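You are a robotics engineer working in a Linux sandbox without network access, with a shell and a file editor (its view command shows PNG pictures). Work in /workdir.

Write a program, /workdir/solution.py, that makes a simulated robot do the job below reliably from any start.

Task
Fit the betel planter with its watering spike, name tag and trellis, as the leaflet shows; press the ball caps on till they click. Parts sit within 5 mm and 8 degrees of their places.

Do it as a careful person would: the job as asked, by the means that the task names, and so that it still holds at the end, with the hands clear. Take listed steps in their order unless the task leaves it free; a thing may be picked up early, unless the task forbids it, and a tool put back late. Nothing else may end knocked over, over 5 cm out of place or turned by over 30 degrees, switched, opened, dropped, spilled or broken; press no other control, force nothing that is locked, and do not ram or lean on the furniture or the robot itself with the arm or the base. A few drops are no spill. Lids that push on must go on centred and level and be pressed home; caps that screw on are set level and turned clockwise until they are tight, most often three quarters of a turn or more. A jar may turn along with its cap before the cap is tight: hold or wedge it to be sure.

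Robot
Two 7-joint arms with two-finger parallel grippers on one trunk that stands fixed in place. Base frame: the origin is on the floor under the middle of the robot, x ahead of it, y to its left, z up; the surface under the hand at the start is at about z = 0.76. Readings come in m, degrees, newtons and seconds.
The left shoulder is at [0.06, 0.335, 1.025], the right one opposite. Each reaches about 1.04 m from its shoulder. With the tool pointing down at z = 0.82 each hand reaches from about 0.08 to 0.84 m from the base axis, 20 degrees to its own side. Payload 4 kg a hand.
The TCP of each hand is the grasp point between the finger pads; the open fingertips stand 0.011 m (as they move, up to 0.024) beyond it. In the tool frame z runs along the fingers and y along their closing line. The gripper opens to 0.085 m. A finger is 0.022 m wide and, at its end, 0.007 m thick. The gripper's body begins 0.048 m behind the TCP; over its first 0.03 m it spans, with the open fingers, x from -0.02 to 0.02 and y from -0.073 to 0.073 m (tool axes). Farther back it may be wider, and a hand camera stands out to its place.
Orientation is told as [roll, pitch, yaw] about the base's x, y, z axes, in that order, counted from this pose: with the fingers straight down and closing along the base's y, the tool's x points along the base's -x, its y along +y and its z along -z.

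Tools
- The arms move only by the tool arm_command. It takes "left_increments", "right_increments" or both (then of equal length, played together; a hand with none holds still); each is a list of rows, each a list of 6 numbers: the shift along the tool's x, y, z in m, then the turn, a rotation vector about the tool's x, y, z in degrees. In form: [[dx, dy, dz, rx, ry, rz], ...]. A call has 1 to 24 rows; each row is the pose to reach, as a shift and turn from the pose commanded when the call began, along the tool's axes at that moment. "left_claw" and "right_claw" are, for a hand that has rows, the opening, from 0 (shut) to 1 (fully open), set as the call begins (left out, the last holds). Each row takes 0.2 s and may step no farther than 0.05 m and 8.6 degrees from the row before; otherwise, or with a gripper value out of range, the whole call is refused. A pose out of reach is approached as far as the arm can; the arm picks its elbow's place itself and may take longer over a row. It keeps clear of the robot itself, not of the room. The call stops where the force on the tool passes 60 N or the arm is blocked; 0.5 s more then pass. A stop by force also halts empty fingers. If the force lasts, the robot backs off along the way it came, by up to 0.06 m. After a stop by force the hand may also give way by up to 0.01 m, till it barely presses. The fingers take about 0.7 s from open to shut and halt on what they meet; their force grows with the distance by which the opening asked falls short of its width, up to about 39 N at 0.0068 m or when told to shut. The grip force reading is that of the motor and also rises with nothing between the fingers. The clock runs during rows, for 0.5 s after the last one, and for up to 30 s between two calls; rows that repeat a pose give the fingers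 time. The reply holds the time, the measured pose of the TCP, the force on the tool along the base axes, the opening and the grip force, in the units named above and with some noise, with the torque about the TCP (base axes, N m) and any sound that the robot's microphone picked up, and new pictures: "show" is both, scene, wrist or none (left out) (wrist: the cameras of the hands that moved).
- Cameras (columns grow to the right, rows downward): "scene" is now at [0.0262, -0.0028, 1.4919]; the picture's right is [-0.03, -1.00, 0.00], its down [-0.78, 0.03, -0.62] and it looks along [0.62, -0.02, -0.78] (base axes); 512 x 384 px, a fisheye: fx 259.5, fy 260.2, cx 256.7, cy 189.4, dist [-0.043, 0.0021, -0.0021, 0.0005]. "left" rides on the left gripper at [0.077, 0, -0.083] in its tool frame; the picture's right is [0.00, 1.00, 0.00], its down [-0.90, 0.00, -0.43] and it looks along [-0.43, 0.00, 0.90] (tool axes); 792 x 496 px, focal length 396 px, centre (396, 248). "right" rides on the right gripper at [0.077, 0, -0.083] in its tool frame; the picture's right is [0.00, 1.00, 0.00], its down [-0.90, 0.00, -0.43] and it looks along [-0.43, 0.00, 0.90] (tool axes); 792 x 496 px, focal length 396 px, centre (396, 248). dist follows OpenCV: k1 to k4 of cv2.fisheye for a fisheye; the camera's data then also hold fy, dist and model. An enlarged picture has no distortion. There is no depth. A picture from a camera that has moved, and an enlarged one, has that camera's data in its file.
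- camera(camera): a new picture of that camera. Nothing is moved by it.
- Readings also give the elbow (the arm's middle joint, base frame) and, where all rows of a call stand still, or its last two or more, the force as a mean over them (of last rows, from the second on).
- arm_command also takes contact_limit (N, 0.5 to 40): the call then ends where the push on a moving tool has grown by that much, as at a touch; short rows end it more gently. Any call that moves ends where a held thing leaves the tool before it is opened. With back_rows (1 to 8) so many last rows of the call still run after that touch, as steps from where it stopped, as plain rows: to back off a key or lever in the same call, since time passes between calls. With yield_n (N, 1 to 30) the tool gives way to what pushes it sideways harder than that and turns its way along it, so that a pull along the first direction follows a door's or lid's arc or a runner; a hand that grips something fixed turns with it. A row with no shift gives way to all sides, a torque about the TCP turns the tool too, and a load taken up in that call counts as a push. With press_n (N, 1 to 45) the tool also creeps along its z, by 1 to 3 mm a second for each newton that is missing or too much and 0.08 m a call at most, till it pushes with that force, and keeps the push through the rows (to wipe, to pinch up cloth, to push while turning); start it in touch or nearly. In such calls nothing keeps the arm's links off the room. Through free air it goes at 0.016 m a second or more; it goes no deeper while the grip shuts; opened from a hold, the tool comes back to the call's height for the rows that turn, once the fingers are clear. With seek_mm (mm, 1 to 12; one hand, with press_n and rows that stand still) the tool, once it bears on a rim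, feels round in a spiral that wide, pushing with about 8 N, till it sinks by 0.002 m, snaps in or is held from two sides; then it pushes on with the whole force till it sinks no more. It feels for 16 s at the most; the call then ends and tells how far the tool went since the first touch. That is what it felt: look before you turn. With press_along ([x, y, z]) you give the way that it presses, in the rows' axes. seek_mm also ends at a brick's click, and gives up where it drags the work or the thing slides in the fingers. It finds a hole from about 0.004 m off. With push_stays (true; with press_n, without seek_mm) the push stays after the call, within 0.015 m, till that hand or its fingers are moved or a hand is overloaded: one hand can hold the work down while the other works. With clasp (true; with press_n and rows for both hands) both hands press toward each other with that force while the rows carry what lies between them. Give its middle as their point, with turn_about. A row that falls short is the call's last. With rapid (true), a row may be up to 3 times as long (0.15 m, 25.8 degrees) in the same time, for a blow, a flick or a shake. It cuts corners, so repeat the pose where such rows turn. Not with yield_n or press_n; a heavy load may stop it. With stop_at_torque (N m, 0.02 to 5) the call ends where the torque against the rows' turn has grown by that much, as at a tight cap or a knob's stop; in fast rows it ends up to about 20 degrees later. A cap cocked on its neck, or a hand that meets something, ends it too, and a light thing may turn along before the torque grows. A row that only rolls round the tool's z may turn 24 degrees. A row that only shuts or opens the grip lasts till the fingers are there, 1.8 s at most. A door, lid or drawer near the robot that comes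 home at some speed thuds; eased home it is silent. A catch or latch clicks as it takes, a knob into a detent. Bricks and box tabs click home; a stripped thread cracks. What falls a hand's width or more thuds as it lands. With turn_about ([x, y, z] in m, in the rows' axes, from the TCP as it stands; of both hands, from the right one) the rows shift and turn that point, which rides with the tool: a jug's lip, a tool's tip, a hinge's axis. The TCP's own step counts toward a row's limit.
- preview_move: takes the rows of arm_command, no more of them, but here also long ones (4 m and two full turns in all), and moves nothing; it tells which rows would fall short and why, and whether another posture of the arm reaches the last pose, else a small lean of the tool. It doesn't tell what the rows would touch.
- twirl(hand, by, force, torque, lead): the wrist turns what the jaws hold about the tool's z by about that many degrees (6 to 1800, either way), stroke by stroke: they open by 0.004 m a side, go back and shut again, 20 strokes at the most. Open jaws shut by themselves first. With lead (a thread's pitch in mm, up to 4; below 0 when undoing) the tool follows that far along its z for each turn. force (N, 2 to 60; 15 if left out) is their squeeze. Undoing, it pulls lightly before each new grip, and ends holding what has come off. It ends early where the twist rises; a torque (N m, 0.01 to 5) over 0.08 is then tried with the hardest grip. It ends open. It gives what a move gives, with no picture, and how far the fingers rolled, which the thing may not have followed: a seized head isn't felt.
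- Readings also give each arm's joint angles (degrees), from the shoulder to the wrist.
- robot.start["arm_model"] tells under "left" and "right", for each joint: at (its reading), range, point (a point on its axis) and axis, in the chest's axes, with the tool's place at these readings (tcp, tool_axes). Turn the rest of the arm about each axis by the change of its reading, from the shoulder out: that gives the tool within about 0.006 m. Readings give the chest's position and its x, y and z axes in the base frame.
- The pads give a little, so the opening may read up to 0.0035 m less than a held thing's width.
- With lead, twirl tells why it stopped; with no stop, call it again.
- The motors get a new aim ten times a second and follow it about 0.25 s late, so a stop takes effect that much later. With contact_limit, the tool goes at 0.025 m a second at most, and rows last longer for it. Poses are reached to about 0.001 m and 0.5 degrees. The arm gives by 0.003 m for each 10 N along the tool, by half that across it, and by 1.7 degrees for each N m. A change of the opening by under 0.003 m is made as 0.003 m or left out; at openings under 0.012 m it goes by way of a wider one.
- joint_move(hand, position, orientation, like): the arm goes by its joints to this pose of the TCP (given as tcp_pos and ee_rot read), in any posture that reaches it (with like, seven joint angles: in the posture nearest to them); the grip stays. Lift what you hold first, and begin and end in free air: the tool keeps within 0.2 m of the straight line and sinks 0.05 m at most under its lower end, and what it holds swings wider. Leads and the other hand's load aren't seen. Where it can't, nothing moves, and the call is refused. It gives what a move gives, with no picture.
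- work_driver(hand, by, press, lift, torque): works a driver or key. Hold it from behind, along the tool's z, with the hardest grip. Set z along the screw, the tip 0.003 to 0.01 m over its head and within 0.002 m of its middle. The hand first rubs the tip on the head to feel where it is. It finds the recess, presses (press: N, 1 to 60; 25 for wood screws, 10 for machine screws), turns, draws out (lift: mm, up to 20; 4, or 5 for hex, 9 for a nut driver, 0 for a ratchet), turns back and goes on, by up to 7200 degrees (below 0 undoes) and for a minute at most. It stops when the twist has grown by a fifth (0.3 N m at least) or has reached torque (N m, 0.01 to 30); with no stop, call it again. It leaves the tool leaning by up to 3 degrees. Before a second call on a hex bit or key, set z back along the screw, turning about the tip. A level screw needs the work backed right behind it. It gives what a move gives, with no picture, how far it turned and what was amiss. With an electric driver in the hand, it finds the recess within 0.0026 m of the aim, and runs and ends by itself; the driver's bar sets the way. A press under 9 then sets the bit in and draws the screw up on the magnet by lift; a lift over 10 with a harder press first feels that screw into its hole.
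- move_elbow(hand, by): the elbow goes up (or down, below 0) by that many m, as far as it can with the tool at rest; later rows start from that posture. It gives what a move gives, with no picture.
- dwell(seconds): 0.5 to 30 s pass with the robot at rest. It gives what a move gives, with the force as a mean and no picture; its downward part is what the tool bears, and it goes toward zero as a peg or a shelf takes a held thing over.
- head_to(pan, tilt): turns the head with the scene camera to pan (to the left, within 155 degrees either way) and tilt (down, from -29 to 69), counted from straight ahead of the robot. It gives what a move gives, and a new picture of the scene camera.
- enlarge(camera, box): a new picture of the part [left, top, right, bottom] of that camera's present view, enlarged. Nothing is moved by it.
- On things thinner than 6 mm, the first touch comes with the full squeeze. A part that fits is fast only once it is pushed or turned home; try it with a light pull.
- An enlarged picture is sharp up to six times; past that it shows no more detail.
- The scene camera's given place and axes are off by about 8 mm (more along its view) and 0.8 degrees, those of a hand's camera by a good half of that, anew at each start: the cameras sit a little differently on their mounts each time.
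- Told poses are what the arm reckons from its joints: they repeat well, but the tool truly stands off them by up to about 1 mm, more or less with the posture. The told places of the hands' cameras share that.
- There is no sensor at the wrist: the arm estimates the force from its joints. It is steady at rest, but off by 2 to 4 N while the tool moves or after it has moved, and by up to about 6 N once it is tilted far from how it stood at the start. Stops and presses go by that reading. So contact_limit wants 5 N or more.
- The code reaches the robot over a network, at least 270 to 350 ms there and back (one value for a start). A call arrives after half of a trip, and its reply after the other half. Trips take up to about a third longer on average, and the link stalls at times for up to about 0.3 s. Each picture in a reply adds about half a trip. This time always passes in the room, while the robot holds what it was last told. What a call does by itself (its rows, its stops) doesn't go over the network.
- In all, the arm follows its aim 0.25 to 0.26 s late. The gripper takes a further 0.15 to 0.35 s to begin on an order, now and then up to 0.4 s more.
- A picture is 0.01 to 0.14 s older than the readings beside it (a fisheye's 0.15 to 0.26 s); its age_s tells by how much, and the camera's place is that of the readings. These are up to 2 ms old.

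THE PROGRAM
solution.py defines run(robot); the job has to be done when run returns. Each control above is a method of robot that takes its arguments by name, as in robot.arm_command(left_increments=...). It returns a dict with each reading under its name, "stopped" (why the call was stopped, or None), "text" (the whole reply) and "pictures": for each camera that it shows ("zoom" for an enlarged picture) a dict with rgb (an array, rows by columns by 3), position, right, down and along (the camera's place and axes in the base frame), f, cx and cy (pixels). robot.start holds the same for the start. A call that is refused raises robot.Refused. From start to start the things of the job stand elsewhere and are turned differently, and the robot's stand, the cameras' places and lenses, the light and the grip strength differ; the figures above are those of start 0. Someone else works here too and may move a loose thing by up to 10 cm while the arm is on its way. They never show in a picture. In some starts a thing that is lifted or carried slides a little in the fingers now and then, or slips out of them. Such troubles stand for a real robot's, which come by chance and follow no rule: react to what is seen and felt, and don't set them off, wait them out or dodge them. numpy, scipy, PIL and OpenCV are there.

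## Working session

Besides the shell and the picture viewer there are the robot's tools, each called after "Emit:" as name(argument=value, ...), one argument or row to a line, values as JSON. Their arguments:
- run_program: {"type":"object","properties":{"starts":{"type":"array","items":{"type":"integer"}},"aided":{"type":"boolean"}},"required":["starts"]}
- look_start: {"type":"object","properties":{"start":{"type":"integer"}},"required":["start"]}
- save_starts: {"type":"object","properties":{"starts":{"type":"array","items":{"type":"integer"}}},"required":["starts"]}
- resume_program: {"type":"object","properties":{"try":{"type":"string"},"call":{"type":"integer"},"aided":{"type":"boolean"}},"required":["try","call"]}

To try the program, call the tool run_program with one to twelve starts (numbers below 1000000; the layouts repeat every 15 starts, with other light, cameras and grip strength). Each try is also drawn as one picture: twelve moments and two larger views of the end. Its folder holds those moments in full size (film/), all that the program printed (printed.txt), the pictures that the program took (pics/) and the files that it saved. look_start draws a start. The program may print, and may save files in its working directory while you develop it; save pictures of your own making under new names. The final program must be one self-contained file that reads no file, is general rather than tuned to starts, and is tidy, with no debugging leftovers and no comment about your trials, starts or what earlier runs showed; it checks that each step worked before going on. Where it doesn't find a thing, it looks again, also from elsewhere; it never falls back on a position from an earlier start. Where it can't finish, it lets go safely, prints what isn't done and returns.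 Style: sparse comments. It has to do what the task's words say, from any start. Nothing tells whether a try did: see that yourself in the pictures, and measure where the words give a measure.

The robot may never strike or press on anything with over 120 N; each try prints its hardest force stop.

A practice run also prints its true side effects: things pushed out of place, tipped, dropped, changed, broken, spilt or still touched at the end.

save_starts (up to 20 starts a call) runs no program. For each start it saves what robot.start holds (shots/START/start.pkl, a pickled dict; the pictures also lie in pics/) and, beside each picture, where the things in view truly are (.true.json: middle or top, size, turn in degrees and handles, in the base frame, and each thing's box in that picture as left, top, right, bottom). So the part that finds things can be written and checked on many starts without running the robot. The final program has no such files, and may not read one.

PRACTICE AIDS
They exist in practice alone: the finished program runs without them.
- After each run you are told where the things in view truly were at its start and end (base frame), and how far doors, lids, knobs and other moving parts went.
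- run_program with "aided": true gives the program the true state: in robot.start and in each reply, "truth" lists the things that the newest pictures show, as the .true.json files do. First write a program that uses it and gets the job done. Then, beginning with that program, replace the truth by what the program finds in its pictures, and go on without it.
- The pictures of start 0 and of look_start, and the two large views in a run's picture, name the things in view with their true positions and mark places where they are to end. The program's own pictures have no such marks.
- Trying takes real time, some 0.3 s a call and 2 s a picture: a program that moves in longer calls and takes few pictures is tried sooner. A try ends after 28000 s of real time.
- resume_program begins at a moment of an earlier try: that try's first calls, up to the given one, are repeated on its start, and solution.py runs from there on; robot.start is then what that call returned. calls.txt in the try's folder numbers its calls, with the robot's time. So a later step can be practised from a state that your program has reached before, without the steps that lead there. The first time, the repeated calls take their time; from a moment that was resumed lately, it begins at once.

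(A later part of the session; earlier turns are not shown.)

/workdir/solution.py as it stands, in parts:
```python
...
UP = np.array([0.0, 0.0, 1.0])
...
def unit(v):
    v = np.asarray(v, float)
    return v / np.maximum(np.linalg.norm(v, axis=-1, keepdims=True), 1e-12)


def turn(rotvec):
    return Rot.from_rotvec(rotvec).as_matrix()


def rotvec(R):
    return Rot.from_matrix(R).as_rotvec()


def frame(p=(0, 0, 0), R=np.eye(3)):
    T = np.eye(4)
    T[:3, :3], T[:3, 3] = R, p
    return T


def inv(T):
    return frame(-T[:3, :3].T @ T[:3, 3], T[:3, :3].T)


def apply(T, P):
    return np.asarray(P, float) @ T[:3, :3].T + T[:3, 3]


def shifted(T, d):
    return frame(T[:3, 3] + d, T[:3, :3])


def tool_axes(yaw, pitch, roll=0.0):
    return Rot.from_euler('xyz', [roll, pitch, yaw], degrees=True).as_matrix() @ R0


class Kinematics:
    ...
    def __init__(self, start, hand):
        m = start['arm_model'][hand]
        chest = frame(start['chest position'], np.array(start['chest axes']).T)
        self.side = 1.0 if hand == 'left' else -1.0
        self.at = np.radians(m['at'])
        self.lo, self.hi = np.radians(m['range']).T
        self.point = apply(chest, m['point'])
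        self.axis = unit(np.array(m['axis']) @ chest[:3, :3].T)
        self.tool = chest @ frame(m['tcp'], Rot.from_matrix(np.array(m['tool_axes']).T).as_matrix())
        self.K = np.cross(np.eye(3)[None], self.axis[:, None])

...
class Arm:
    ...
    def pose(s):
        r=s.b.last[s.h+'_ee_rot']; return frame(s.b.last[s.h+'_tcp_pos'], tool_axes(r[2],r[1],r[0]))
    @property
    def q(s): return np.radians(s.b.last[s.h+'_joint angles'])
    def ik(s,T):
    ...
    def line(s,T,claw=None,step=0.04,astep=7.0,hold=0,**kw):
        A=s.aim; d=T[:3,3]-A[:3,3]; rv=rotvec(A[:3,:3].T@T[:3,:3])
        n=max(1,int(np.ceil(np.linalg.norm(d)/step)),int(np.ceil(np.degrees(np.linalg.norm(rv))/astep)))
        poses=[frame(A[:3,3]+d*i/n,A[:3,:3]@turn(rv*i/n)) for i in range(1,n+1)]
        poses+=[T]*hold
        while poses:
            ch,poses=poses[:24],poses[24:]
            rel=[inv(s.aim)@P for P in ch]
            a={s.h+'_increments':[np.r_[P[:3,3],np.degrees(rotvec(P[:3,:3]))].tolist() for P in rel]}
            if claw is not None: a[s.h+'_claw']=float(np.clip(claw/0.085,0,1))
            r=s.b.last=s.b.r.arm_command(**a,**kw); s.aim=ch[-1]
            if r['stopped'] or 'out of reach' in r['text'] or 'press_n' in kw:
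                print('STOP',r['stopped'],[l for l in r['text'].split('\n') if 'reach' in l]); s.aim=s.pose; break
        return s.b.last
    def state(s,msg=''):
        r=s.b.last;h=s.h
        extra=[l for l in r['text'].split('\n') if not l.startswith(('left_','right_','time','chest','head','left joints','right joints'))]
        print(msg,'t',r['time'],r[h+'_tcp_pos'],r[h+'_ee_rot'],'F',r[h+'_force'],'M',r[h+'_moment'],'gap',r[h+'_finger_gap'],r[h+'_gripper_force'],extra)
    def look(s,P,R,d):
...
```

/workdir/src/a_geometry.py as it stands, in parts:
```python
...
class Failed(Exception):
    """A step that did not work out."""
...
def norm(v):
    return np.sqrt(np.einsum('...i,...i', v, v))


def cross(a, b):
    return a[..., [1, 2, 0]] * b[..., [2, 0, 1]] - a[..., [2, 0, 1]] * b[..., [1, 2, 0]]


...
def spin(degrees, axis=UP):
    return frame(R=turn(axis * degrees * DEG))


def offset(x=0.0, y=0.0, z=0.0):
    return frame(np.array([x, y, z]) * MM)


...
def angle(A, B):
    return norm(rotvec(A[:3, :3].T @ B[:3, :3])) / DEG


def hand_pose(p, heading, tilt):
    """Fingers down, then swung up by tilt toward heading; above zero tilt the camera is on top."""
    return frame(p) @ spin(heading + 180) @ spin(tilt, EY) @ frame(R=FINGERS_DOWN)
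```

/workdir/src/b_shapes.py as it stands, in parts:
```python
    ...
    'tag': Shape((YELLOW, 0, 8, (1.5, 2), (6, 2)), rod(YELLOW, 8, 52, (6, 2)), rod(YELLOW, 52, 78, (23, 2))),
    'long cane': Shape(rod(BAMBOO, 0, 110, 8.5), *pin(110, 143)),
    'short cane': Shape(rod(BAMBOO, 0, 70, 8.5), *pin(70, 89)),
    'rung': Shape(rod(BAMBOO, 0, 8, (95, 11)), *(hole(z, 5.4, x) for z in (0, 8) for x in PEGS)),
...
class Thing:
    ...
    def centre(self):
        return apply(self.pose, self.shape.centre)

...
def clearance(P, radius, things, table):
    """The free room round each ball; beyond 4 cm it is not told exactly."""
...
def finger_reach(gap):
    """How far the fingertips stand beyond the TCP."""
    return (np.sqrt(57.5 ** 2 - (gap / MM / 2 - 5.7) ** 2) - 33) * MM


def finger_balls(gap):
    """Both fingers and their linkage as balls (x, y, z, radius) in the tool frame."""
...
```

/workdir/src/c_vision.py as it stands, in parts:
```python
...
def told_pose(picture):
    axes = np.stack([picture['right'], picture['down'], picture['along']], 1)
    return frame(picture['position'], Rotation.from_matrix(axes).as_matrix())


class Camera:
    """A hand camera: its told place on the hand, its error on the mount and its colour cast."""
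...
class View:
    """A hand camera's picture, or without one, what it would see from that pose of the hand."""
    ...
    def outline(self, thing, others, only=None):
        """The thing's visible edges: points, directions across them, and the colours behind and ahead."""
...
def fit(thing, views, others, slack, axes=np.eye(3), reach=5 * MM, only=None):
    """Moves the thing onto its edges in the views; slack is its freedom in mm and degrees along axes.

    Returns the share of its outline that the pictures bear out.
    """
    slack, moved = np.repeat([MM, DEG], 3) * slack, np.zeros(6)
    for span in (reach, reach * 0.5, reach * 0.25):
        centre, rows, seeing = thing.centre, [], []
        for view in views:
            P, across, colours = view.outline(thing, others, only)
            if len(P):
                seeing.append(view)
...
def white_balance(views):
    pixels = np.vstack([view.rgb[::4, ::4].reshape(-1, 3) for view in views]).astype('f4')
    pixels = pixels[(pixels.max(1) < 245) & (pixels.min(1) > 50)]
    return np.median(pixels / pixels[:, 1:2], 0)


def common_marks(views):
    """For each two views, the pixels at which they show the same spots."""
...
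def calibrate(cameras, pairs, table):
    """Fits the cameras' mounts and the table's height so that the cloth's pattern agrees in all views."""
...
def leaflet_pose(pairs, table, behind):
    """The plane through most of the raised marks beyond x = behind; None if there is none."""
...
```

View /workdir/pics/m.png

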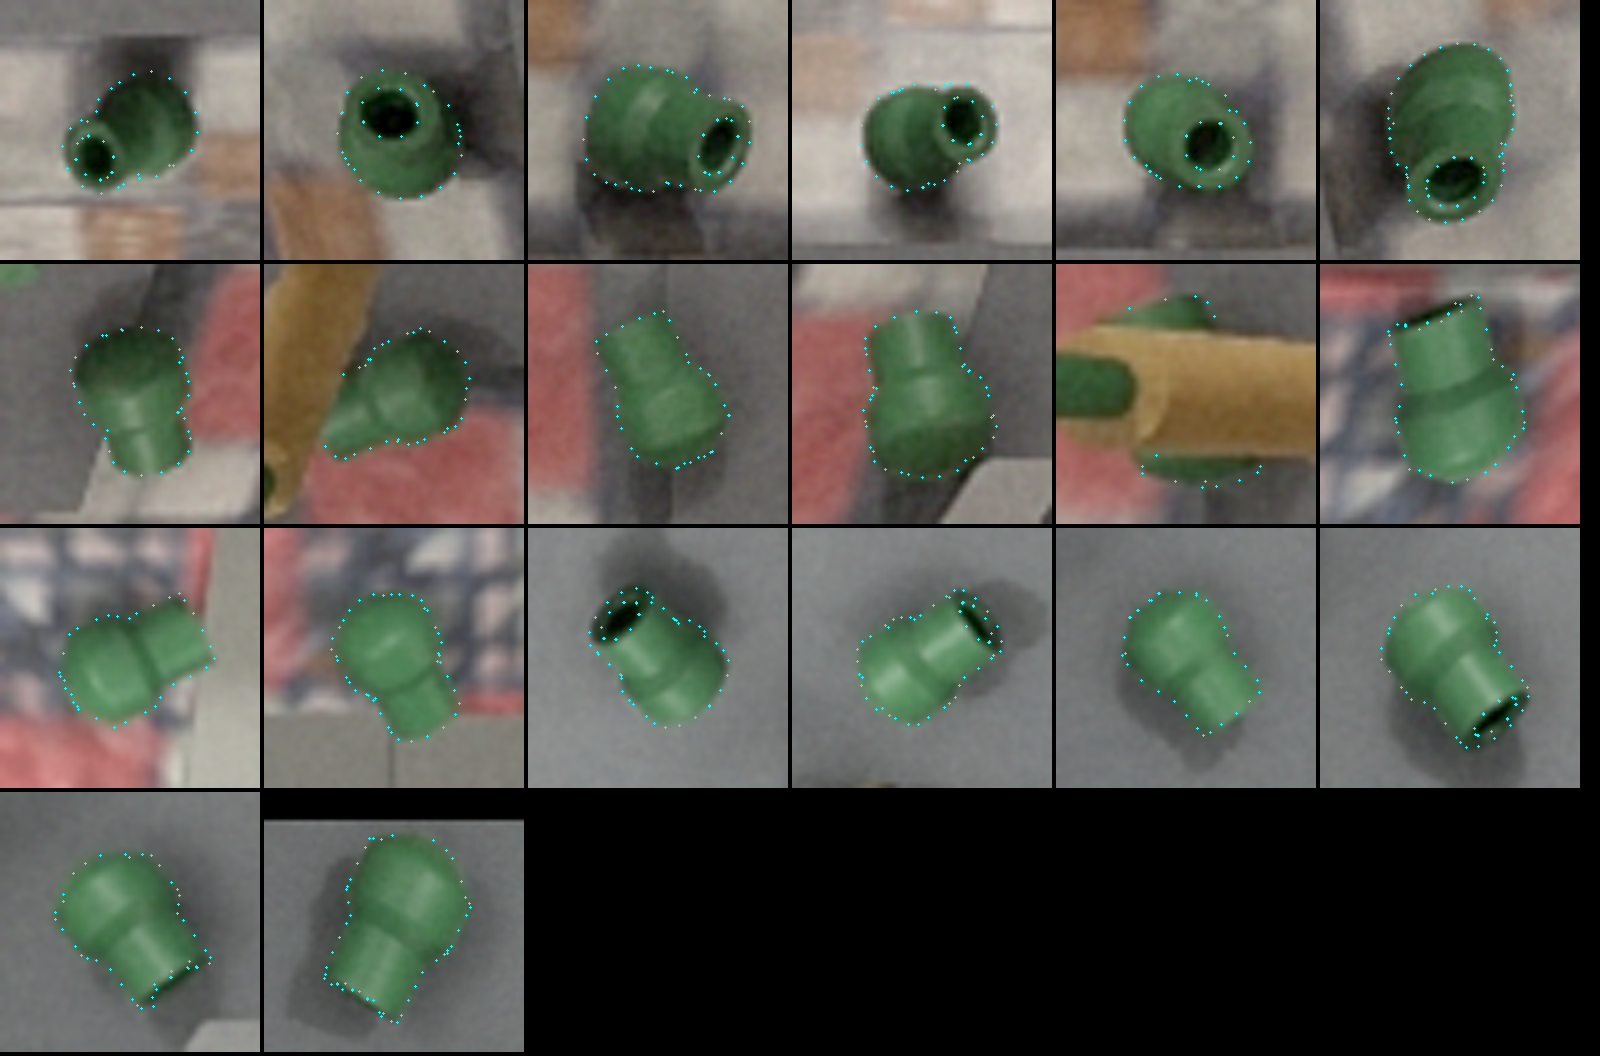

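```bash
cd /workdir && cat > src/d_arm.py <<'E'
# ---------------------------------------------------------------- the arms

class Chain:
    """One arm's joints, evaluated for many postures at once."""

    SEEDS = np.radians([[0, 30, -30, 85, 10, 65, roll] for roll in (-110, 0, 110)]
                       + [[0, 50, -30, 90, 30, -50, roll] for roll in (-90, 90)]
                       + [[0, 60, -70, 90, *wrist, roll] for wrist in ((100, 60), (-80, -60)) for roll in (-90, 90)])

    def __init__(self, start, name):
        model, chest = start['arm_model'][name], frame(start['chest position'], np.array(start['chest axes']).T)
        self.side = 1 if name == 'left' else -1
        self.at, (self.low, self.high) = np.radians(model['at']), np.radians(model['range']).T
        self.point, self.axis = apply(chest, model['point']), unit(np.array(model['axis']) @ chest[:3, :3].T)
        self.tool = chest @ frame(model['tcp'], Rotation.from_matrix(np.array(model['tool_axes']).T).as_matrix())
        self.skew = cross(np.eye(3)[None], self.axis[:, None])

    def forward(self, q):
        """The tool's poses, and each joint's point and axis."""
        R, t, points, axes = np.tile(np.eye(3), (len(q), 1, 1)), np.zeros((len(q), 3)), [], []
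        for a, point, axis, K in zip((q - self.at).T[..., None, None], self.point, self.axis, self.skew):
            points.append(R @ point + t)
            axes.append(R @ axis)
            R = R @ (np.eye(3) + np.sin(a) * K + (1 - np.cos(a)) * (K @ K))
            t = points[-1] - R @ point
        T = np.tile(np.eye(4), (len(q), 1, 1))
        T[:, :3, :3], T[:, :3, 3] = R, t
        return T @ self.tool, np.stack(points, 1), np.stack(axes, 1)

    def solve(self, goals, q, steps, comfort=0.0):
        """Postures for the goals from q on, and their degrees to spare (below zero if out of reach).

        With comfort, the spare joint is used to keep off the joints' ends and the elbow up.
        """
        for i in range(steps + 1):
            T, P, A = self.forward(q)
            e = np.c_[goals[:, :3, 3] - T[:, :3, 3], 0.3 * rotvec(goals[:, :3, :3] @ T[:, :3, :3].swapaxes(1, 2))]
            spare = np.minimum(q - self.low, self.high - q)
            if i == steps:
                spare[:, 3] = np.minimum(spare[:, 3], q[:, 3] - 0.3)
                return q, np.where(norm(e) < MM, spare.min(1) / DEG, -90)
            J = np.concatenate([cross(A, T[:, None, :3, 3] - P), 0.3 * A], 2).swapaxes(1, 2)
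            weighted = np.clip(spare / 0.15, 0.03, 1)[..., None] * J.swapaxes(1, 2)
            inverse = weighted @ np.linalg.inv(J @ weighted + 3e-4 * np.eye(6))
            dq = inverse @ (e / np.maximum(norm(e) / 0.15, 1)[:, None])[..., None]
            if comfort and i < steps - 4:
                wish = np.exp((self.low - q) / 0.3) - np.exp((q - self.high) / 0.3)
                wish[:, :3] += cross(A[:, :3], P[:, 3:4] - P[:, :3]) @ [0, 0.3 * self.side, 0.6]
                dq += comfort * (np.eye(7) - inverse @ J) @ wish[..., None]
            q = np.clip(q + dq[..., 0].clip(-0.5, 0.5), self.low, self.high)

    def easiest(self, goals):
        n = len(self.SEEDS)
        q, spare = self.solve(np.repeat(goals, n, 0), np.tile(self.SEEDS, (len(goals), 1)), 26, 0.4)
        strain = np.abs(q - self.SEEDS[1]) @ [2, 2, 2, 0, 5, 2, 1] - np.minimum(spare, 22)
        return q.reshape(-1, n, 7)[np.arange(len(goals)), strain.reshape(-1, n).argmin(1)]


class Arm:
    def __init__(self, robot, name, world):
        self.robot, self.name, self.world, self.reply = robot, name, world, robot.start
        self.chain, self.aim = Chain(robot.start, name), self.pose
        self.camera = Camera(robot.start['pictures'][name], self.pose)
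        self.held = self.grip = None

    @property
    def pose(self):
        R = Rotation.from_euler('xyz', self.reply[self.name + '_ee_rot'], degrees=True).as_matrix()
        return frame(self.reply[self.name + '_tcp_pos'], R @ FINGERS_DOWN)

    @property
    def q(self):
        return np.radians(self.reply[self.name + '_joint angles'])

    @property
    def gap(self):
        return float(np.clip(self.reply[self.name + '_finger_gap'], 0, 0.085))

    def view_from(self, hand, picture=None):
        view = View(self.camera, hand, self.gap, picture)
        if self.held:
            view.held = [Thing(self.held.kind, hand @ self.grip)]
        return view

    def look(self):
        picture = self.robot.camera(camera=self.name)['pictures'][self.name]
        return self.view_from(told_pose(picture) @ inv(self.camera.on_hand), picture)

    def jaws(self, gap):
        self.reply = self.robot.arm_command(
            **{self.name + '_increments': [[0] * 6], self.name + '_claw': float(min(gap / 0.085, 1))})

    def line(self, *goals, step=0.03, **options):
        """Straight moves through the goals; returns why they were stopped, if they were."""
        poses = []
        for a, b in zip((self.aim, *goals), goals):
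            n = 1 + int(max(norm(b[:3, 3] - a[:3, 3]) / step, angle(a, b) / 5))
            turned = rotvec(a[:3, :3].T @ b[:3, :3])
            poses += [frame(a[:3, 3] + s * (b - a)[:3, 3], a[:3, :3] @ turn(s * turned)) for s in np.arange(1, n + 1) / n]
        for i in range(0, len(poses), 24):
            moves = inv(self.aim) @ np.array(poses[i:i + 24])
            rows = np.c_[moves[:, :3, 3], rotvec(moves[:, :3, :3]) / DEG].tolist()
            self.reply = self.robot.arm_command(**{self.name + '_increments': rows}, **options)
            self.aim = poses[i:i + 24][-1]
            stopped = self.reply['stopped'] or ('out of reach' in self.reply['text'] and 'out of reach')
            if stopped or 'press_n' in options:
                log('stopped', stopped, (self.pose - self.aim)[:3, 3] / MM, self.reply[self.name + '_force'])  #dev
                self.aim = self.pose
                return stopped
        return None

    def move(self, *goals, **options):
        stopped = self.line(*goals, **options)
        if stopped:
            raise Failed(f'the {self.name} arm was stopped: {stopped}')

    def balls(self, gap, loaded):
        load = [np.c_[P, np.full(len(P), MM)] for P in ([Thing(self.held.kind, self.grip).surface] if loaded else [])]
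        return np.vstack([finger_balls(gap), BODY_BALLS, *load])

    def forearm_room(self, q):
        joints = self.chain.forward(q)[1]
        P = joints[:, 3:4] + (joints[:, 5:6] - joints[:, 3:4]) * np.linspace(0, 1, 6)[:, None]
        return clearance(P, 0.06, self.world.things, self.world.table).min(1)

    def postures(self, ways, room):
        """Cost and joint angles for working along each way: a row of nearby poses with that much room."""
        cost, q = np.full(len(ways), np.inf), np.zeros((len(ways), 7))
        free, n = np.flatnonzero(room > 0.8 * MM), ways.shape[1]
        if len(free):
            q[free] = self.chain.easiest(ways[free, 0])
            along, spare = self.chain.solve(ways[free].reshape(-1, 4, 4), np.repeat(q[free], n, 0), 10, 0.2)
            spare = np.where(self.forearm_room(along) > 0.01, spare, -90).reshape(-1, n).min(1)
            cost[free] = np.where(spare > 3, (np.maximum(30 - spare, 0) / 18) ** 2
                                  + (np.maximum(10 - room[free] / MM, 0) / 7) ** 2, np.inf)
        return cost, q

    def travel(self, goal, q):
        """Goes by the joints to the pose goal in posture q, by a way that touches nothing."""
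        refusal = 'no free way'
        for _ in range(3):
            for way in itertools.islice(self.routes(q), 1):
                log('travel', self.name, len(way), ((q - self.q) / DEG).round(), (q / DEG).round())  #dev
                try:
                    for posture in way[:-1]:
                        self.hop(self.chain.forward(posture[None])[0][0], posture)
                    return self.hop(goal, q)
                except self.robot.Refused as refused:
                    log('REFUSED', refused)  #dev
                    refusal = refused
        raise Failed(f'the {self.name} arm cannot go there: {refusal}')

    def hop(self, goal, q):
        orientation = Rotation.from_matrix(goal[:3, :3] @ FINGERS_DOWN).as_euler('xyz', degrees=True)
        self.reply = self.robot.joint_move(hand=self.name, position=goal[:3, 3].tolist(),
                                           orientation=orientation.tolist(), like=(q / DEG).tolist())
        self.aim = self.pose if self.reply['stopped'] else goal
        if np.abs(self.q - q).max() > 8 * DEG: log('POSTURE OFF', ((self.q - q) / DEG).round())  #dev
        if self.reply['stopped']:
            raise Failed(f'the {self.name} arm was stopped: {self.reply["stopped"]}')

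    def routes(self, goal):
        """Free ways to a posture, shortest first, each as a list of postures not far apart."""
        ends, balls = np.array([self.q, goal]), self.balls(self.gap, self.held)
        mids = ends[0] + np.outer([0, 0.5, 1], ends[1] - ends[0])
        lifts = np.array([(x, 0, z) for z in (0.05, 0.1, 0.17, 0.25) for x in (0, -0.09)])
        mids = np.repeat(mids, len(lifts), 0)
        vias, spare = self.chain.solve(shifted(self.chain.forward(mids)[0], np.tile(lifts, (3, 1))), mids, 12, 0.2)
        nodes = np.vstack([ends, vias[spare > 0], self.chain.SEEDS[:3]])
        length = np.abs(nodes[:, None] - nodes).max(2)

        def room(q):
            T = self.chain.forward(q)[0]
            return np.minimum(self.world.room(T, balls), self.forearm_room(q)), T[:, :3, 3]

        end_room, end_places = room(ends)

        @functools.cache
        def free(a, b):
            free_room, places = room(np.linspace(nodes[a], nodes[b], 3 + int(length[a, b] / (1.5 * DEG))))
            needed = np.minimum(end_room - 2 * MM + 0.2 * norm(places[:, None] - end_places), 0.025).min(1)
            over_table = not self.held or places[:, 0].min() > min(end_places[:, 0].min(), 0.5) - 0.08
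            return over_table and (free_room > needed).all()

        paths = [(0, *via, 1) for n in range(3) for via in itertools.permutations(range(2, len(nodes)), n)]
        for path in sorted(paths, key=lambda p: sum(length[leg] + 0.2 for leg in zip(p, p[1:]))):
            if all(free(*leg) for leg in zip(path, path[1:])):
                yield [q for a, b in zip(path, path[1:])
                       for q in np.linspace(nodes[a], nodes[b], 2 + int(length[a, b] / (75 * DEG)))[1:]]

    def visit(self, goals, penalty=0.0):
        """Travels to the best of the poses; False if none can be reached."""
        goals = np.array(goals)
        cost, q = self.postures(goals[:, None], self.world.room(goals, self.balls(self.gap, self.held)) - 0.012)
        best = (cost + penalty).argmin()
        if np.isfinite(cost[best]):
            self.travel(goals[best], q[best])
        return np.isfinite(cost[best])


E
cat > src/e_job.py <<'E'
# ---------------------------------------------------------------- the job

PARTS = {'rung': 2, 'long cane': 2, 'short cane': 2, 'tag': 1, 'spike': 1, 'cap': 2}
# Per kind, the ways to grip it: the place between the pads (closing along its y), the width, and a cost.
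GRIPS = {
    'spike': [(offset(z=56), 36, 0)],
    'tag': [(offset(z=67), 4, 0)],
    'long cane': [(offset(z=99), 17, 0)],
    'short cane': [(offset(z=60), 17, 0)],
    'rung': [(offset(z=4), 22, 0)],
    'cap': [(offset(z=20.5), 22.6, 0)],
}
OPEN_TO_TAKE, OPEN_TO_LEAVE, LIFT = 14 * MM, 8 * MM, 55 * MM
# Shifts in mm with which a part is tried again when it has met a rim.
NUDGES = [(0, 0), (0, 0), (0, 0.8), (0, -0.8), (1.5, 0), (-1.5, 0), (0, 1.6), (0, -1.6)]


def turns(kind):
    """The turns about its upright axis that leave a part as it is."""
    return np.array([spin(a) for a in range(0, 360, 180 if kind in ('tag', 'rung') else 15)])


def grasps(kind):
    """(cost, the hand's pose on the part, the width between the pads)."""
    for (place, width, cost), tilt, (inset, shallow) in itertools.product(
            GRIPS[kind], range(-105, 106, 15), ((12, 0), (8, 0.3), (5, 1.2))):
        hidden_foot = 'cane' in kind and 28 < tilt < 58
        hand = place @ hand_pose((0, 0, 0), 0, tilt) @ offset(z=inset - finger_reach(width * MM) / MM)
        yield cost + shallow + hidden_foot + abs(tilt - 5) / 35, hand, width * MM


def ways(poses, backs, ups):
    """For each pose: itself drawn back along the tool by each of backs, then raised by each of ups."""
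    return np.stack([poses @ offset(z=-b / MM) for b in backs] + [shifted(poses, UP * u) for u in ups], 1)


class Seat:
    """A part's place: depth under the mouths, which are (thing, point on it in mm)."""

    def __init__(self, kind, depth, *mouths):
        self.kind, self.depth, self.mouths = kind, depth * MM, mouths

    @property
    def entries(self):
        return np.array([apply(thing.pose, np.array(point) * MM) for thing, point in self.mouths])

    @property
    def pose(self):
        entries = self.entries
        along = entries[1] - entries[0] if len(entries) == 2 else self.mouths[0][0].pose[:3, 0]
        return frame(entries.mean(0) - UP * self.depth) @ spin(np.arctan2(along[1], along[0]) / DEG)

    def misfit(self, pose):
        """How far a part in that pose is above its place and beside it, at its worst foot."""
        feet = apply(pose, [(x * MM, 0, 0) for x in (PEGS if self.kind == 'rung' else [0])])
        d = feet[:, None] - (self.entries - UP * self.depth)
        return d[..., 2].mean(1).max(), norm(d[..., :2]).min(1).max()


class World:
    def __init__(self):
        self.table = 0.76
        self.fixed, self.loose, self.mounted = {'unknown': Thing('unknown', frame((0.38, 0, self.table)))}, [], []

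    @property
    def things(self):
        return [*self.fixed.values(), *self.loose, *self.mounted]

    @property
    def solids(self):
        """The things that really block the view."""
        return [thing for thing in self.things if thing.kind not in ('unknown', 'clutter', 'leaflet')]

    def room(self, hands, balls, extra=()):
        P = balls[:, :3] @ hands[..., :3, :3].swapaxes(-1, -2) + hands[..., None, :3, 3]
        return clearance(P, balls[:, 3], self.things + list(extra), self.table).min(-1)

    def put_planter(self, pose):
        if 'planter' not in self.fixed:
            self.fixed.update(planter=Thing('planter', pose), plant=Thing('plant', pose))
        change = pose @ inv(self.fixed['planter'].pose)
        for thing in (self.fixed['planter'], self.fixed['plant'], *self.mounted):
            thing.pose = change @ thing.pose

    def find(self, kind, views, count=1):
        levels = [self.table + {'planter': 0, 'rack': 0, 'rung': 14}.get(kind, 5) * MM]
        others = [thing for thing in self.solids if thing.kind != kind or kind in PARTS]
        found = find(kind, views, others, self.table, levels, count, lambda p: 0.33 < p[0] < 1 and abs(p[1]) < 0.85)
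        if kind in PARTS and len(found) < count:
            planter = self.fixed['planter']
            found += find(kind, views, others + found, self.table, [self.table + 78 * MM], count - len(found),
                          lambda p: norm(p - planter.centre) < 0.14)
        log('find', kind, [(round(t.support, 2), t.centre / MM, t.pose[:3, 2]) for t in found])  #dev
        return found

    def take_stock(self, views):
        """Checks the things that the views should show, and looks in them for those that are missing."""
        def gone(thing):
            if sum(len(view.outline(thing, self.solids)[0]) for view in views) < 40:
                return False
            return fit(Thing(thing.kind, thing.pose), views, [t for t in self.solids if t is not thing],
                       (2, 2, 2, 1, 1, 2), reach=3 * MM) < 0.45

        if 'planter' not in self.fixed or gone(self.fixed['planter']):
            for planter in self.find('planter', views):
                self.put_planter(planter.pose)
        if 'planter' not in self.fixed:
            return
        if 'rack' not in self.fixed or gone(self.fixed['rack']):
            self.fixed.update(('rack', rack) for rack in self.find('rack', views))
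        self.loose = [part for part in self.loose if not gone(part)]
        for kind, count in PARTS.items():
            missing = count - sum(part.kind == kind for part in self.loose + self.mounted + self.carried)
            if missing:
                self.loose += self.find(kind, views, missing)
        canes = [[part.pose[:3, 3] for part in self.loose if part.kind == kind and part.pose[2, 2] > 0.98]
                 for kind in ('long cane', 'short cane')]
        if len(canes[0]) == len(canes[1]) == 2:
            back, front = np.mean(canes, 1)
            heading = spin(np.arctan2(*(back - front)[1::-1]) / DEG - 90)
            self.fixed['stand'] = Thing('stand', frame((*(back + front)[:2] / 2, self.table)) @ heading
                                        @ offset(*-np.mean(STAND_PEGS, 0)))


class Job:
    def __init__(self, robot):
        self.world = World()
        self.world.carried = []
        self.left, self.right = self.arms = [Arm(robot, name, self.world) for name in ('left', 'right')]
        self.arm = None

    # ------------------------------------------------------------ looking

    def park(self, arm):
        side = arm.chain.side
        if not arm.visit([hand_pose((0.3, 0.58 * side, self.world.table + 0.34), 55 * side, 5)]):
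            raise Failed(f'the {arm.name} arm cannot be moved aside')

    def use(self, arm):
        if self.arm and self.arm is not arm:
            self.park(self.arm)
        self.arm = arm

    def tour(self, arm):
        self.use(arm)
        side, views = arm.chain.side, []
        for x, y, z, heading, tilt in ((0.52, 0.47, 0.33, 70, 5), (0.62, 0.42, 0.33, 0, 25), (0.55, 0.28, 0.3, -15, 55),
                                       (0.62, 0.1, 0.33, 0, 25), (0.6, 0.2, 0.3, -80, 5)):
            if arm.visit([hand_pose((x, y * side, self.world.table + z + up), heading * side, tilt) for up in (0, 0.07)],
                         np.arange(2)):
                views.append(arm.look())
        return views

    def survey(self):
        world = self.world
        for arm in (self.right, self.left):
            arm.jaws(0.085)
        self.park(self.right)
        views = []
        for arm in self.arms:
            views += self.tour(arm)
            arm.camera.white = white_balance([view for view in views if view.camera is arm.camera])
        pairs = common_marks(views)
        world.table = calibrate([arm.camera for arm in self.arms], pairs, world.table)
        world.take_stock(views)
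        if 'planter' not in world.fixed:
            raise Failed('the planter is not to be seen')
        planter = world.fixed['planter'].pose[:3, 3]
        leaflet = leaflet_pose(pairs, world.table, planter[0] + 0.12)
        if leaflet is None:
            leaflet = frame(planter + 0.16 * EX) @ spin(25, EY)
        log('leaflet', leaflet[:3, 3], leaflet[:3, 0])  #dev
        del world.fixed['unknown']
        world.fixed.update(leaflet=Thing('leaflet', leaflet), clutter=Thing('clutter', frame(
            (max(leaflet[0, 3] + 0.12, 0.95), 0, world.table))))

    def look_at(self, point, distance=0.3):
        """Pictures of a point from three sides."""
        arm, views = self.arm, []
        towards = np.arctan2(point[1] - 0.33 * arm.chain.side, point[0]) / DEG
        for heading, tilt in ((-35, 40), (35, 40), (0, 12)):
            goals, penalty = [], []
            for turned, tilted, farther in itertools.product((0, -25, 25), (0, 15, 30), (0, 0.08, 0.16)):
                hand = hand_pose(point, towards + heading + turned, tilt + tilted)
                camera = hand @ arm.camera.on_hand
                goals.append(shifted(hand, point - camera[:3, 3] - (distance + farther) * camera[:3, 2]))
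                penalty.append(abs(turned) / 25 + tilted / 15 + farther / 0.08)
            if arm.visit(goals, np.array(penalty)):
                views.append(arm.look())
        return views

    def search(self, kind, near):
        """Looks round near, then everywhere, till a loose part of that kind is known."""
        world = self.world
        for arm in (None, self.arm, *self.arms):
            if arm is None and near is not None:
                self.arm.jaws(0.085)
                world.take_stock(self.look_at(np.r_[near[:2], world.table + 0.02], 0.36))
            elif arm:
                self.use(arm)
                arm.jaws(0.085)
                world.take_stock(self.tour(arm))
            if any(part.kind == kind for part in world.loose):
                return
        raise Failed(f'no loose {kind} is to be seen')

    # ------------------------------------------------------------ taking

    def placings(self, arm, seat, grip, width):
        """The hand's ways into the seat for each turn of the part, with their costs and postures."""
        hands = seat.pose @ turns(seat.kind) @ inv(grip)
        way = ways(hands, (0, 0.02, 0.05), seat.depth * np.array([0.5, 1, 1]) + [0, 0.005, 0.03])
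        room = self.world.room(way, arm.balls(width + OPEN_TO_LEAVE, False)).min(1)
        return hands, *arm.postures(way, room)

    def plan(self, part, seat):
        """The easiest (cost, arm, hand's pose on the part, width, posture) that takes the part to the seat."""
        pose, best = part.pose, (np.inf,)
        if len(turns(part.kind)) > 2 and pose[2, 2] < 0.99:
            pose = pose @ spin(np.arctan2(-pose[2, 1], -pose[2, 0]) / DEG)
        options = [(cost + 8 * max(-part.centre[1] * arm.chain.side, 0), arm, hand, width)
                   for cost, hand, width in grasps(part.kind) for arm in self.arms]
        for cost, arm, hand, width in sorted(options, key=lambda option: option[0]):
            if cost + 0.8 > best[0]:
                break
            hands = pose @ turns(part.kind) @ hand
            way = ways(hands, (0, 0.015, 0.035, 0.06, 0.1), (0.025, LIFT))
            taking, q = arm.postures(way, self.world.room(way, arm.balls(width + OPEN_TO_TAKE, False)).min(1) + 0 * MM)
            if np.isfinite(taking).any():
                _, placing, q_there = self.placings(arm, seat, inv(hand), width)
                total = cost + (taking + 0.2 * np.abs(q - arm.q).max(1))[:, None] + placing \
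                    + 0.4 * np.abs(q[:, None] - q_there).max(2)
                i = total.min(1).argmin()
                if total[i].min() < best[0]:
                    best = total[i].min(), arm, inv(part.pose) @ hands[i], width, q[i]
        return best

    def take(self, part, arm, hand, width, q):
        world, expected = self.world, part.pose
        self.use(arm)
        arm.jaws(width + OPEN_TO_TAKE)
        above = expected @ hand @ offset(z=-100)
        arm.travel(above, arm.chain.solve(above[None], q[None], 12, 0.2)[0][0])
        views = []
        for back in (100, 55):
            if views:
                arm.move(part.pose @ hand @ offset(z=-back))
            views.append(arm.look())
            support = fit(part, views, world.solids, (4, 4, 2, 2, 2, 4) if len(views) == 1 else (3, 3, 2, 3, 3, 3))
            log('before taking', support, (part.pose - expected)[:3, 3] / MM, angle(part.pose, expected))  #dev
            shot(views[-1], [part], world.solids, 'take')  #dev
            if support < 0.45 or norm(part.centre - apply(expected, part.shape.centre)) > 8 * MM:
                world.loose.remove(part)
                self.lost_at = part.centre
                raise Failed(f'the {part.kind} is not where it was')
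        goal = part.pose @ hand
        arm.line(goal, step=5 * MM, contact_limit=8)
        if norm((arm.pose - goal)[:3, 3]) > 3 * MM:
            arm.line(goal @ offset(z=-80))
            world.loose.remove(part)
            self.lost_at = part.centre
            raise Failed(f'the fingers met something at the {part.kind}')
        arm.jaws(0)
        log('gap', arm.gap / MM, width / MM)  #dev
        world.loose.remove(part)
        self.lost_at = part.centre
        if abs(arm.gap - width) > min(3 * MM, width / 2):
            arm.jaws(width + OPEN_TO_TAKE)
            arm.line(goal @ offset(z=-80))
            raise Failed(f'the {part.kind} was not caught')
        arm.held, arm.grip, self.width = part, inv(arm.pose) @ part.pose, width
        world.carried.append(part)
        arm.move(shifted(goal, UP * LIFT), step=0.012)

    def fetch(self, seat):
        world = self.world
        if self.lost_at is not None or not any(part.kind == seat.kind for part in world.loose):
            self.search(seat.kind, self.lost_at)
            self.lost_at = None
        parts = [part for part in world.loose if part.kind == seat.kind]
        for part in sorted(parts, key=lambda part: norm(part.centre - seat.pose[:3, 3])):
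            cost, *plan = self.plan(part, seat)
            if plan:
                log('plan', part.kind, round(cost, 2), plan[0].name, 'tilt', np.arccos(-plan[1][2, 2].clip(-1, 1)) / DEG * np.sign(plan[1][2, 0]), (part.pose @ plan[1])[:3, 2])  #dev
                return self.take(part, *plan)
        raise Failed(f'the {seat.kind} cannot be reached')

    # ------------------------------------------------------------ placing

    def still_held(self):
        arm = self.arm
        if arm.held and arm.gap < self.width - min(4 * MM, self.width / 2):
            log('DROPPED', arm.gap)  #dev
            self.let_go()
            self.lost_at = arm.pose[:3, 3]
        return arm.held is not None

    def let_go(self):
        self.world.carried.clear()
        self.arm.held = None

    def look_held(self):
        """A picture, from which the part's pose in the hand is renewed."""
        arm = self.arm
        if not self.still_held():
            raise Failed('the part slipped out')
        view = arm.look()
        view.held, best = [], (0, None)
        for tipped, slid in itertools.product((0, -14, 14), (0, 10)):
            pads = offset(z=12)
            part = Thing(arm.held.kind, view.hand @ offset(z=slid) @ pads @ spin(tipped, EY) @ inv(pads) @ arm.grip)
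            fit(part, [view], self.world.solids, (4, 1.5, 4, 1, 6, 1), view.hand[:3, :3], 6 * MM)
            support = fit(part, [view], self.world.solids, (1, 0.5, 1, 0.5, 1, 0.5), view.hand[:3, :3], 2 * MM)
            if support > best[0] + 0.04:
                best = support, part
            if support > 0.65:
                break
        if best[0] > 0.3:
            change = inv(view.hand) @ best[1].pose @ inv(arm.grip)  #dev
            log('in hand', round(best[0], 2), 'foot', ((inv(view.hand) @ best[1].pose - arm.grip)[:3, 3]) / MM, 'turn', rotvec(change[:3, :3]) / DEG)  #dev
            arm.grip = inv(view.hand) @ best[1].pose
        else: log('IN HAND UNSEEN', best[0])  #dev
        view.held = [Thing(arm.held.kind, view.hand @ arm.grip)]
        arm.held.pose = view.held[0].pose
        shot(view, view.held, self.world.solids, 'held')  #dev
        return view

    def sights(self, seat, hover, q):
        """For each mouth, a pose left and one right of hover from which the camera sees it well."""
        arm, side = self.arm, hover[:3, 1]
        shifts = np.array([s * side + ahead * cross(side, UP) + up * UP for s in (-0.035, 0.035)
                           for ahead in np.arange(-0.12, 0.13, 0.04) for up in (0, 0.04)])
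        way = np.stack([shifted(np.tile(hover, (len(shifts), 1, 1)), shifts * s) for s in (1, 0.8, 0.6, 0.4, 0.2)], 1)
        room = self.world.room(way, arm.balls(arm.gap, True))
        postures, spare = arm.chain.solve(way[:, 0], np.tile(q, (len(way), 1)), 12, 0.2)
        usable = np.flatnonzero((room.min(1) > 2 * MM) & (room[:, 0] > 6 * MM) & (spare > 3))
        chosen = []
        for (thing, _), entry in zip(seat.mouths, seat.entries):
            worth = np.zeros(len(shifts))
            for i in usable:
                P = arm.view_from(way[i, 0]).outline(thing, self.world.solids, [GREEN])[0]
                worth[i] = (norm(P - entry) < 0.022).sum() / (1 + (norm(shifts[i]) / 0.14) ** 2)
            for half in np.split(np.arange(len(shifts)), 2):
                if worth[half].max() > 3:
                    chosen.append(half[worth[half].argmax()])
            log('sights', [(shifts[i] / MM).round() for i in chosen], worth[chosen].round())  #dev
        return [(way[i, 0], postures[i]) for i in dict.fromkeys(chosen)] or [(hover, q)]

    def measure(self, seat, views):
        """Renews the poses of the things that bear the seat."""
        world = self.world
        for thing, _ in seat.mouths:
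            seen, others = Thing(thing.kind, thing.pose), [t for t in world.solids if t is not thing]
            if thing.kind == 'planter':
                fit(seen, views, others, (5, 5, 2, 0.2, 0.2, 3), reach=7 * MM)
                support = fit(seen, views, others, (1.5, 1.5, 1.5, 0.1, 0.1, 1), reach=2 * MM, only=[GREEN])
            else:
                fit(seen, views, others, (4, 4, 2, 1, 1, 1), reach=7 * MM)
                support = fit(seen, views, others, (1, 1, 1, 0.5, 0.5, 1), reach=2 * MM)
            log('measure', thing.kind, round(support, 2), (seen.centre - thing.centre) / MM, rotvec(seen.pose[:3, :3] @ thing.pose[:3, :3].T) / DEG)  #dev
            for view in views: shot(view, [seen], others, 'target')  #dev
            if support < 0.4:
                world.take_stock(self.look_at(world.fixed['planter'].centre, 0.4))
                raise Failed(f'the {thing.kind} is not where it was')
            if thing.kind == 'planter':
                world.put_planter(seen.pose)
            else:
                thing.pose = seen.pose

    def insert(self, seat, nudge):
        """Aims the held part at its seat and lowers it; True if it went in."""
        arm = self.arm
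        self.look_held()
        hands, cost, q = self.placings(arm, seat, arm.grip, self.width)
        cost += 0.5 * np.abs(q - arm.q).max(1)
        best = cost.argmin()
        if not np.isfinite(cost[best]):
            raise Failed(f'the {seat.kind} cannot be brought to its place')

        def above(height):
            pose = seat.pose @ offset(*nudge) @ turns(seat.kind)[best] @ inv(arm.grip)
            return shifted(pose, UP * height)

        hover, views = above(seat.depth + 0.018), []
        log('place', hover[:3, 2], round(cost[best], 2))  #dev
        for pose, posture in self.sights(seat, hover, arm.chain.solve(hover[None], q[best:best + 1], 10, 0.2)[0][0]):
            if views:
                arm.move(hover, pose)
            else:
                arm.travel(pose, posture)
            views.append(self.look_held())
        self.measure(seat, views)
        arm.move(above(seat.depth + 0.018), above(seat.depth + 0.005))
        self.look_held()
        arm.line(above(seat.depth + 0.003), above(-0.001), step=4 * MM, contact_limit=8)
        self.look_held()
        high, aside = seat.misfit(arm.held.pose)
        log('INSERT', seat.kind, 'high', high / MM, 'aside', aside / MM, (arm.pose - above(0))[:3, 3] / MM)  #dev
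        if seat.depth - high > min(0.55 * seat.depth, 0.014) and aside < 4 * MM:
            return True
        arm.move(shifted(arm.aim, UP * (seat.depth + 0.018 - min(high, seat.depth))), step=0.01)
        return False

    def click(self):
        """Presses the held cap down, harder each time, till it is heard to snap on."""
        arm = self.arm
        for force in (14, 20, 26, 33, 40):
            arm.line(shifted(arm.aim, -0.016 * UP), step=1.5 * MM, contact_limit=force)
            log('press', force, arm.pose[:3, 3] / MM, [line for line in arm.reply['text'].split('\n') if 'heard' in line])  #dev
            if 'heard' in arm.reply['text']:
                return True
        return False

    def place(self, seat):
        arm, world = self.arm, self.world
        if not any(self.insert(seat, nudge) for nudge in NUDGES):
            raise Failed(f'the {seat.kind} does not go in')
        if seat.kind == 'cap' and not self.click():
            log('NO CLICK')  #dev
        part = arm.held
        part.pose = seat.pose
        self.let_go()
        arm.jaws(self.width + OPEN_TO_LEAVE)
        arm.move(arm.aim @ offset(z=-50), step=0.015)
        view = arm.look()
        support = fit(part, [view], world.solids, (2, 2, 3, 2, 2, 2))
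        high, aside = seat.misfit(part.pose)
        log('SEATED', seat.kind, round(support, 2), high / MM, aside / MM)  #dev
        shot(view, [part], world.solids, 'seated')  #dev
        if support < 0.35 or abs(high) > 4 * MM or aside > 4 * MM:
            self.lost_at = part.centre
            raise Failed(f'the {seat.kind} does not sit in its place')
        part.pose = seat.pose
        world.mounted.append(part)
        return part

    def mount(self, seat):
        trouble = None
        for _ in range(6):
            try:
                if not self.still_held():
                    self.fetch(seat)
                return self.place(seat)
            except Failed as failure:
                log('FAILED', failure)  #dev
                trouble = failure
        raise trouble

    def assemble(self):
        self.survey()
        self.lost_at = None
        planter = self.world.fixed['planter']
        self.mount(Seat('spike', 35, (planter, (*SOCKET, 80))))
        self.mount(Seat('tag', 40.5, (planter, (*SLOT, 80.5))))
        far_first = sorted(PEGS, key=lambda x: -x * planter.pose[0, 0])
        canes = [self.mount(Seat('long cane', 25, (planter, (x, 0, 115)))) for x in far_first]
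        self.mount(Seat('rung', 33, *((cane, (0, 0, 143)) for cane in canes)))
        canes = [self.mount(Seat('short cane', 25, (cane, (0, 0, 143)))) for cane in canes]
        self.mount(Seat('rung', 19, *((cane, (0, 0, 89)) for cane in canes)))
        for cane in canes:
            self.mount(Seat('cap', 11, (cane, (0, 0, 89))))
        self.park(self.arm)


def run(robot):
    robot = Logged(robot)  #dev
    try:
        Job(robot).assemble()
        print('DONE', robot.time)  #dev
    except Failed as failure:
        print('Not finished:', failure)
E
cat > src/z_dev.py <<'E'


import time as _time, pickle as _pickle, os as _os
np.set_printoptions(precision=2, suppress=True, linewidth=200)
_LOG = {'t': 0, 'n': 0, 'f': None, 'pic': {}, 'shots': 0, 'start': _time.time()}


def log(*a):
    if _LOG['f'] is None:
        _LOG['f'] = open('log.txt', 'w')
    a = [round(float(x), 2) if isinstance(x, (float, np.floating)) else x for x in a]
    print(f"[{_LOG['n']:3d} {_LOG['t']:5.0f}s]", *a, file=_LOG['f'], flush=True)


def shot(view, things, others, name):
    _LOG['shots'] += 1
    c = view.camera
    with open('shots.pkl', 'ab') as f:
        _pickle.dump(dict(name=name, call=_LOG['n'], pic=view.serial, hand=view.hand, on_hand=c.on_hand, mount=c.mount, white=c.white,
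                          f=view.f, middle=view.middle, fingers=view.fingers, things=[(t.kind, t.pose) for t in things],
                          held=[(t.kind, t.pose) for t in view.held if t not in things],
                          others=[(t.kind, t.pose) for t in others if t not in things]), f)


_look = Arm.look


def _logged_look(self):
    view = _look(self)
    n = _LOG['pic'][self.name] = _LOG['pic'].get(self.name, 0) + 1
    view.serial = (self.name, n)
    shot(view, [], self.world.solids, 'look')
    return view


Arm.look = _logged_look


class Logged:
    def __init__(self, robot):
        self.robot, self.start, self.Refused, self.time, self.truth = robot, robot.start, robot.Refused, 0, {}

    def __getattr__(self, name):
        def call(**kw):
            _LOG['n'] += 1
            r = getattr(self.robot, name)(**kw)
            self.time = _LOG['t'] = r.get('time', _LOG['t'])
            for line in r.get('text', '').split('\n'):
                if 'heard' in line:
                    log('  ', line)
            if r.get('truth'):
                with open('truth.pkl', 'ab') as f:
                    _pickle.dump((_LOG['n'], r['truth']), f)
            return r
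        return call
E
cat > dev/build.py <<'E'
import glob,sys,re
final=len(sys.argv)>1
src=''.join(open(f).read() for f in sorted(glob.glob('/workdir/src/[a-y]_*.py' if final else '/workdir/src/*.py')))
if final: src=''.join(l for l in src.splitlines(True) if not l.rstrip().endswith('#dev'))
compile(src,'solution.py','exec')
open('/workdir/solution.py','w').write(src); print(len(src.splitlines()),'lines')
E
python dev/build.py
```

```text
1292 lines
```

Emit:
run_program(
  starts=[0,4,8],
  aided=true,
)

```text
start 0: the program ran to its end; ended at 200 s after 85 calls; force stops 0; side effects: trellis tag is still touched; picture: runs/015_start0/film.png
truly, at the start (base frame, m): betel planter middle [0.612, -0.053, 0.854], turned -61.0 degrees; long cane middle [0.615, 0.346, 0.839], turned -91.0 degrees; rung middle [0.525, -0.373, 0.782], turned -86.0 degrees; short cane middle [0.525, 0.348, 0.812], turned -91.0 degrees; long cane middle [0.613, 0.261, 0.839], turned -91.0 degrees; rung middle [0.585, -0.369, 0.782], turned -86.0 degrees; short cane middle [0.523, 0.263, 0.812], turned -91.0 degrees; watering spike middle [0.45, -0.431, 0.794], turned 64.0 degrees; name tag middle [0.664, -0.423, 0.807], turned -86.0 degrees; ball cap middle [0.567, 0.162, 0.78], turned 145.0 degrees; ball cap middle [0.479, 0.41, 0.78], turned -30.0 degrees; cane board middle [0.553, 0.263, 0.775], turned -91.0 degrees; rung board middle [0.595, -0.368, 0.782], turned -86.0 degrees
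truly, at the end (base frame, m): betel planter middle [0.612, -0.053, 0.854], turned -61.0 degrees; long cane middle [0.615, 0.346, 0.839], turned -91.0 degrees; rung middle [0.525, -0.373, 0.782], turned -86.0 degrees; short cane middle [0.525, 0.348, 0.812], turned -91.0 degrees; long cane middle [0.613, 0.261, 0.839], turned -91.0 degrees; rung middle [0.585, -0.369, 0.782], turned -86.0 degrees; short cane middle [0.523, 0.263, 0.812], turned -91.0 degrees; watering spike middle [0.568, -0.037, 0.839], turned 63.0 degrees; name tag middle [0.599, -0.101, 0.9], turned 119.0 degrees; ball cap middle [0.567, 0.162, 0.78], turned 145.0 degrees; ball cap middle [0.479, 0.41, 0.78], turned -30.0 degrees; leaflet middle [0.881, -0.053, 0.893], turned -85.0 degrees; rung board middle [0.595, -0.368, 0.782], turned -86.0 degrees; steel cup of fennel seeds middle [0.88, -0.35, 0.78], turned -90.0 degrees; cane board middle [0.553, 0.263, 0.775], turned -91.0 degrees
Not finished: the tag cannot be brought to its place

start 4: the program ran to its end; ended at 757 s after 353 calls; force stops 0; side effects: none; picture: runs/015_start4/film.png
truly, at the start (base frame, m): betel planter middle [0.634, 0.058, 0.854], turned -150.0 degrees; long cane middle [0.716, 0.415, 0.839], turned -93.0 degrees; rung middle [0.552, -0.238, 0.782], turned -86.0 degrees; short cane middle [0.626, 0.419, 0.812], turned -93.0 degrees; long cane middle [0.712, 0.33, 0.839], turned -93.0 degrees; rung middle [0.612, -0.234, 0.782], turned -86.0 degrees; short cane middle [0.622, 0.334, 0.812], turned -93.0 degrees; watering spike middle [0.701, -0.358, 0.802], turned 140.0 degrees; name tag middle [0.69, -0.289, 0.807], turned -86.0 degrees; ball cap middle [0.574, 0.387, 0.78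], turned 154.0 degrees; ball cap middle [0.579, 0.242, 0.78], turned 86.0 degrees; cane board middle [0.652, 0.333, 0.775], turned -93.0 degrees; rung board middle [0.622, -0.233, 0.782], turned -86.0 degrees
truly, at the end (base frame, m): betel planter middle [0.634, 0.058, 0.854], turned -150.0 degrees; long cane middle [0.569, 0.02, 0.921], turned -163.0 degrees; rung middle [0.633, 0.058, 1.042], turned -150.0 degrees; short cane middle [0.569, 0.02, 1.012], turned -157.0 degrees; long cane middle [0.699, 0.095, 0.921], turned -121.0 degrees; rung middle [0.635, 0.058, 0.964], turned 30.0 degrees; short cane middle [0.699, 0.096, 1.012], turned -78.0 degrees; watering spike middle [0.65, 0.102, 0.839], turned 168.0 degrees; name tag middle [0.588, 0.07, 0.839], turned 30.0 degrees; ball cap middle [0.575, 0.388, 0.78], turned 95.0 degrees; ball cap middle [0.699, -0.261, 0.779], turned -143.0 degrees; cane board middle [0.652, 0.332, 0.775], turned -93.0 degrees; leaflet middle [0.952, 0.03, 0.893], turned -93.0 degrees; rung board middle [0.622, -0.233, 0.782], turned -87.0 degrees
Not finished: the left arm cannot go there: no free way

start 8: the program ran to its end; ended at 162 s after 62 calls; force stops 0; side effects: none; picture: runs/015_start8/film.png
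truly, at the start (base frame, m): betel planter middle [0.594, 0.001, 0.854], turned -35.0 degrees; long cane middle [0.628, 0.426, 0.839], turned -94.0 degrees; rung middle [0.488, -0.349, 0.782], turned -89.0 degrees; short cane middle [0.538, 0.432, 0.812], turned -94.0 degrees; long cane middle [0.623, 0.341, 0.839], turned -94.0 degrees; rung middle [0.548, -0.348, 0.782], turned -89.0 degrees; short cane middle [0.533, 0.347, 0.812], turned -94.0 degrees; watering spike middle [0.639, -0.236, 0.802], turned -152.0 degrees; name tag middle [0.624, -0.407, 0.807], turned -89.0 degrees; ball cap middle [0.637, 0.23, 0.78], turned 106.0 degrees; ball cap middle [0.494, 0.406, 0.78], turned -34.0 degrees; cane board middle [0.563, 0.345, 0.775], turned -94.0 degrees; rung board middle [0.558, -0.348, 0.782], turned -89.0 degrees
truly, at the end (base frame, m): betel planter middle [0.594, 0.001, 0.854], turned -35.0 degrees; long cane middle [0.628, 0.426, 0.839], turned -94.0 degrees; rung middle [0.488, -0.349, 0.782], turned -89.0 degrees; short cane middle [0.538, 0.432, 0.812], turned -94.0 degrees; long cane middle [0.623, 0.341, 0.839], turned -94.0 degrees; rung middle [0.548, -0.348, 0.782], turned -89.0 degrees; short cane middle [0.533, 0.347, 0.812], turned -94.0 degrees; watering spike middle [0.548, -0.003, 0.839], turned -127.0 degrees; name tag middle [0.624, -0.407, 0.807], turned -89.0 degrees; ball cap middle [0.637, 0.23, 0.78], turned 106.0 degrees; ball cap middle [0.494, 0.406, 0.78], turned -34.0 degrees; rung board middle [0.558, -0.348, 0.782], turned -89.0 degrees; steel cup of fennel seeds middle [0.88, -0.3, 0.78], turned -90.0 degrees; leaflet middle [0.9, 0.016, 0.893], turned -79.0 degrees; steel cup of cardamom pods middle [0.915,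 -0.385, 0.78], turned -90.0 degrees; steel cup of rock sugar middle [0.97, -0.305, 0.78], turned -90.0 degrees
Not finished: the tag cannot be reached
```

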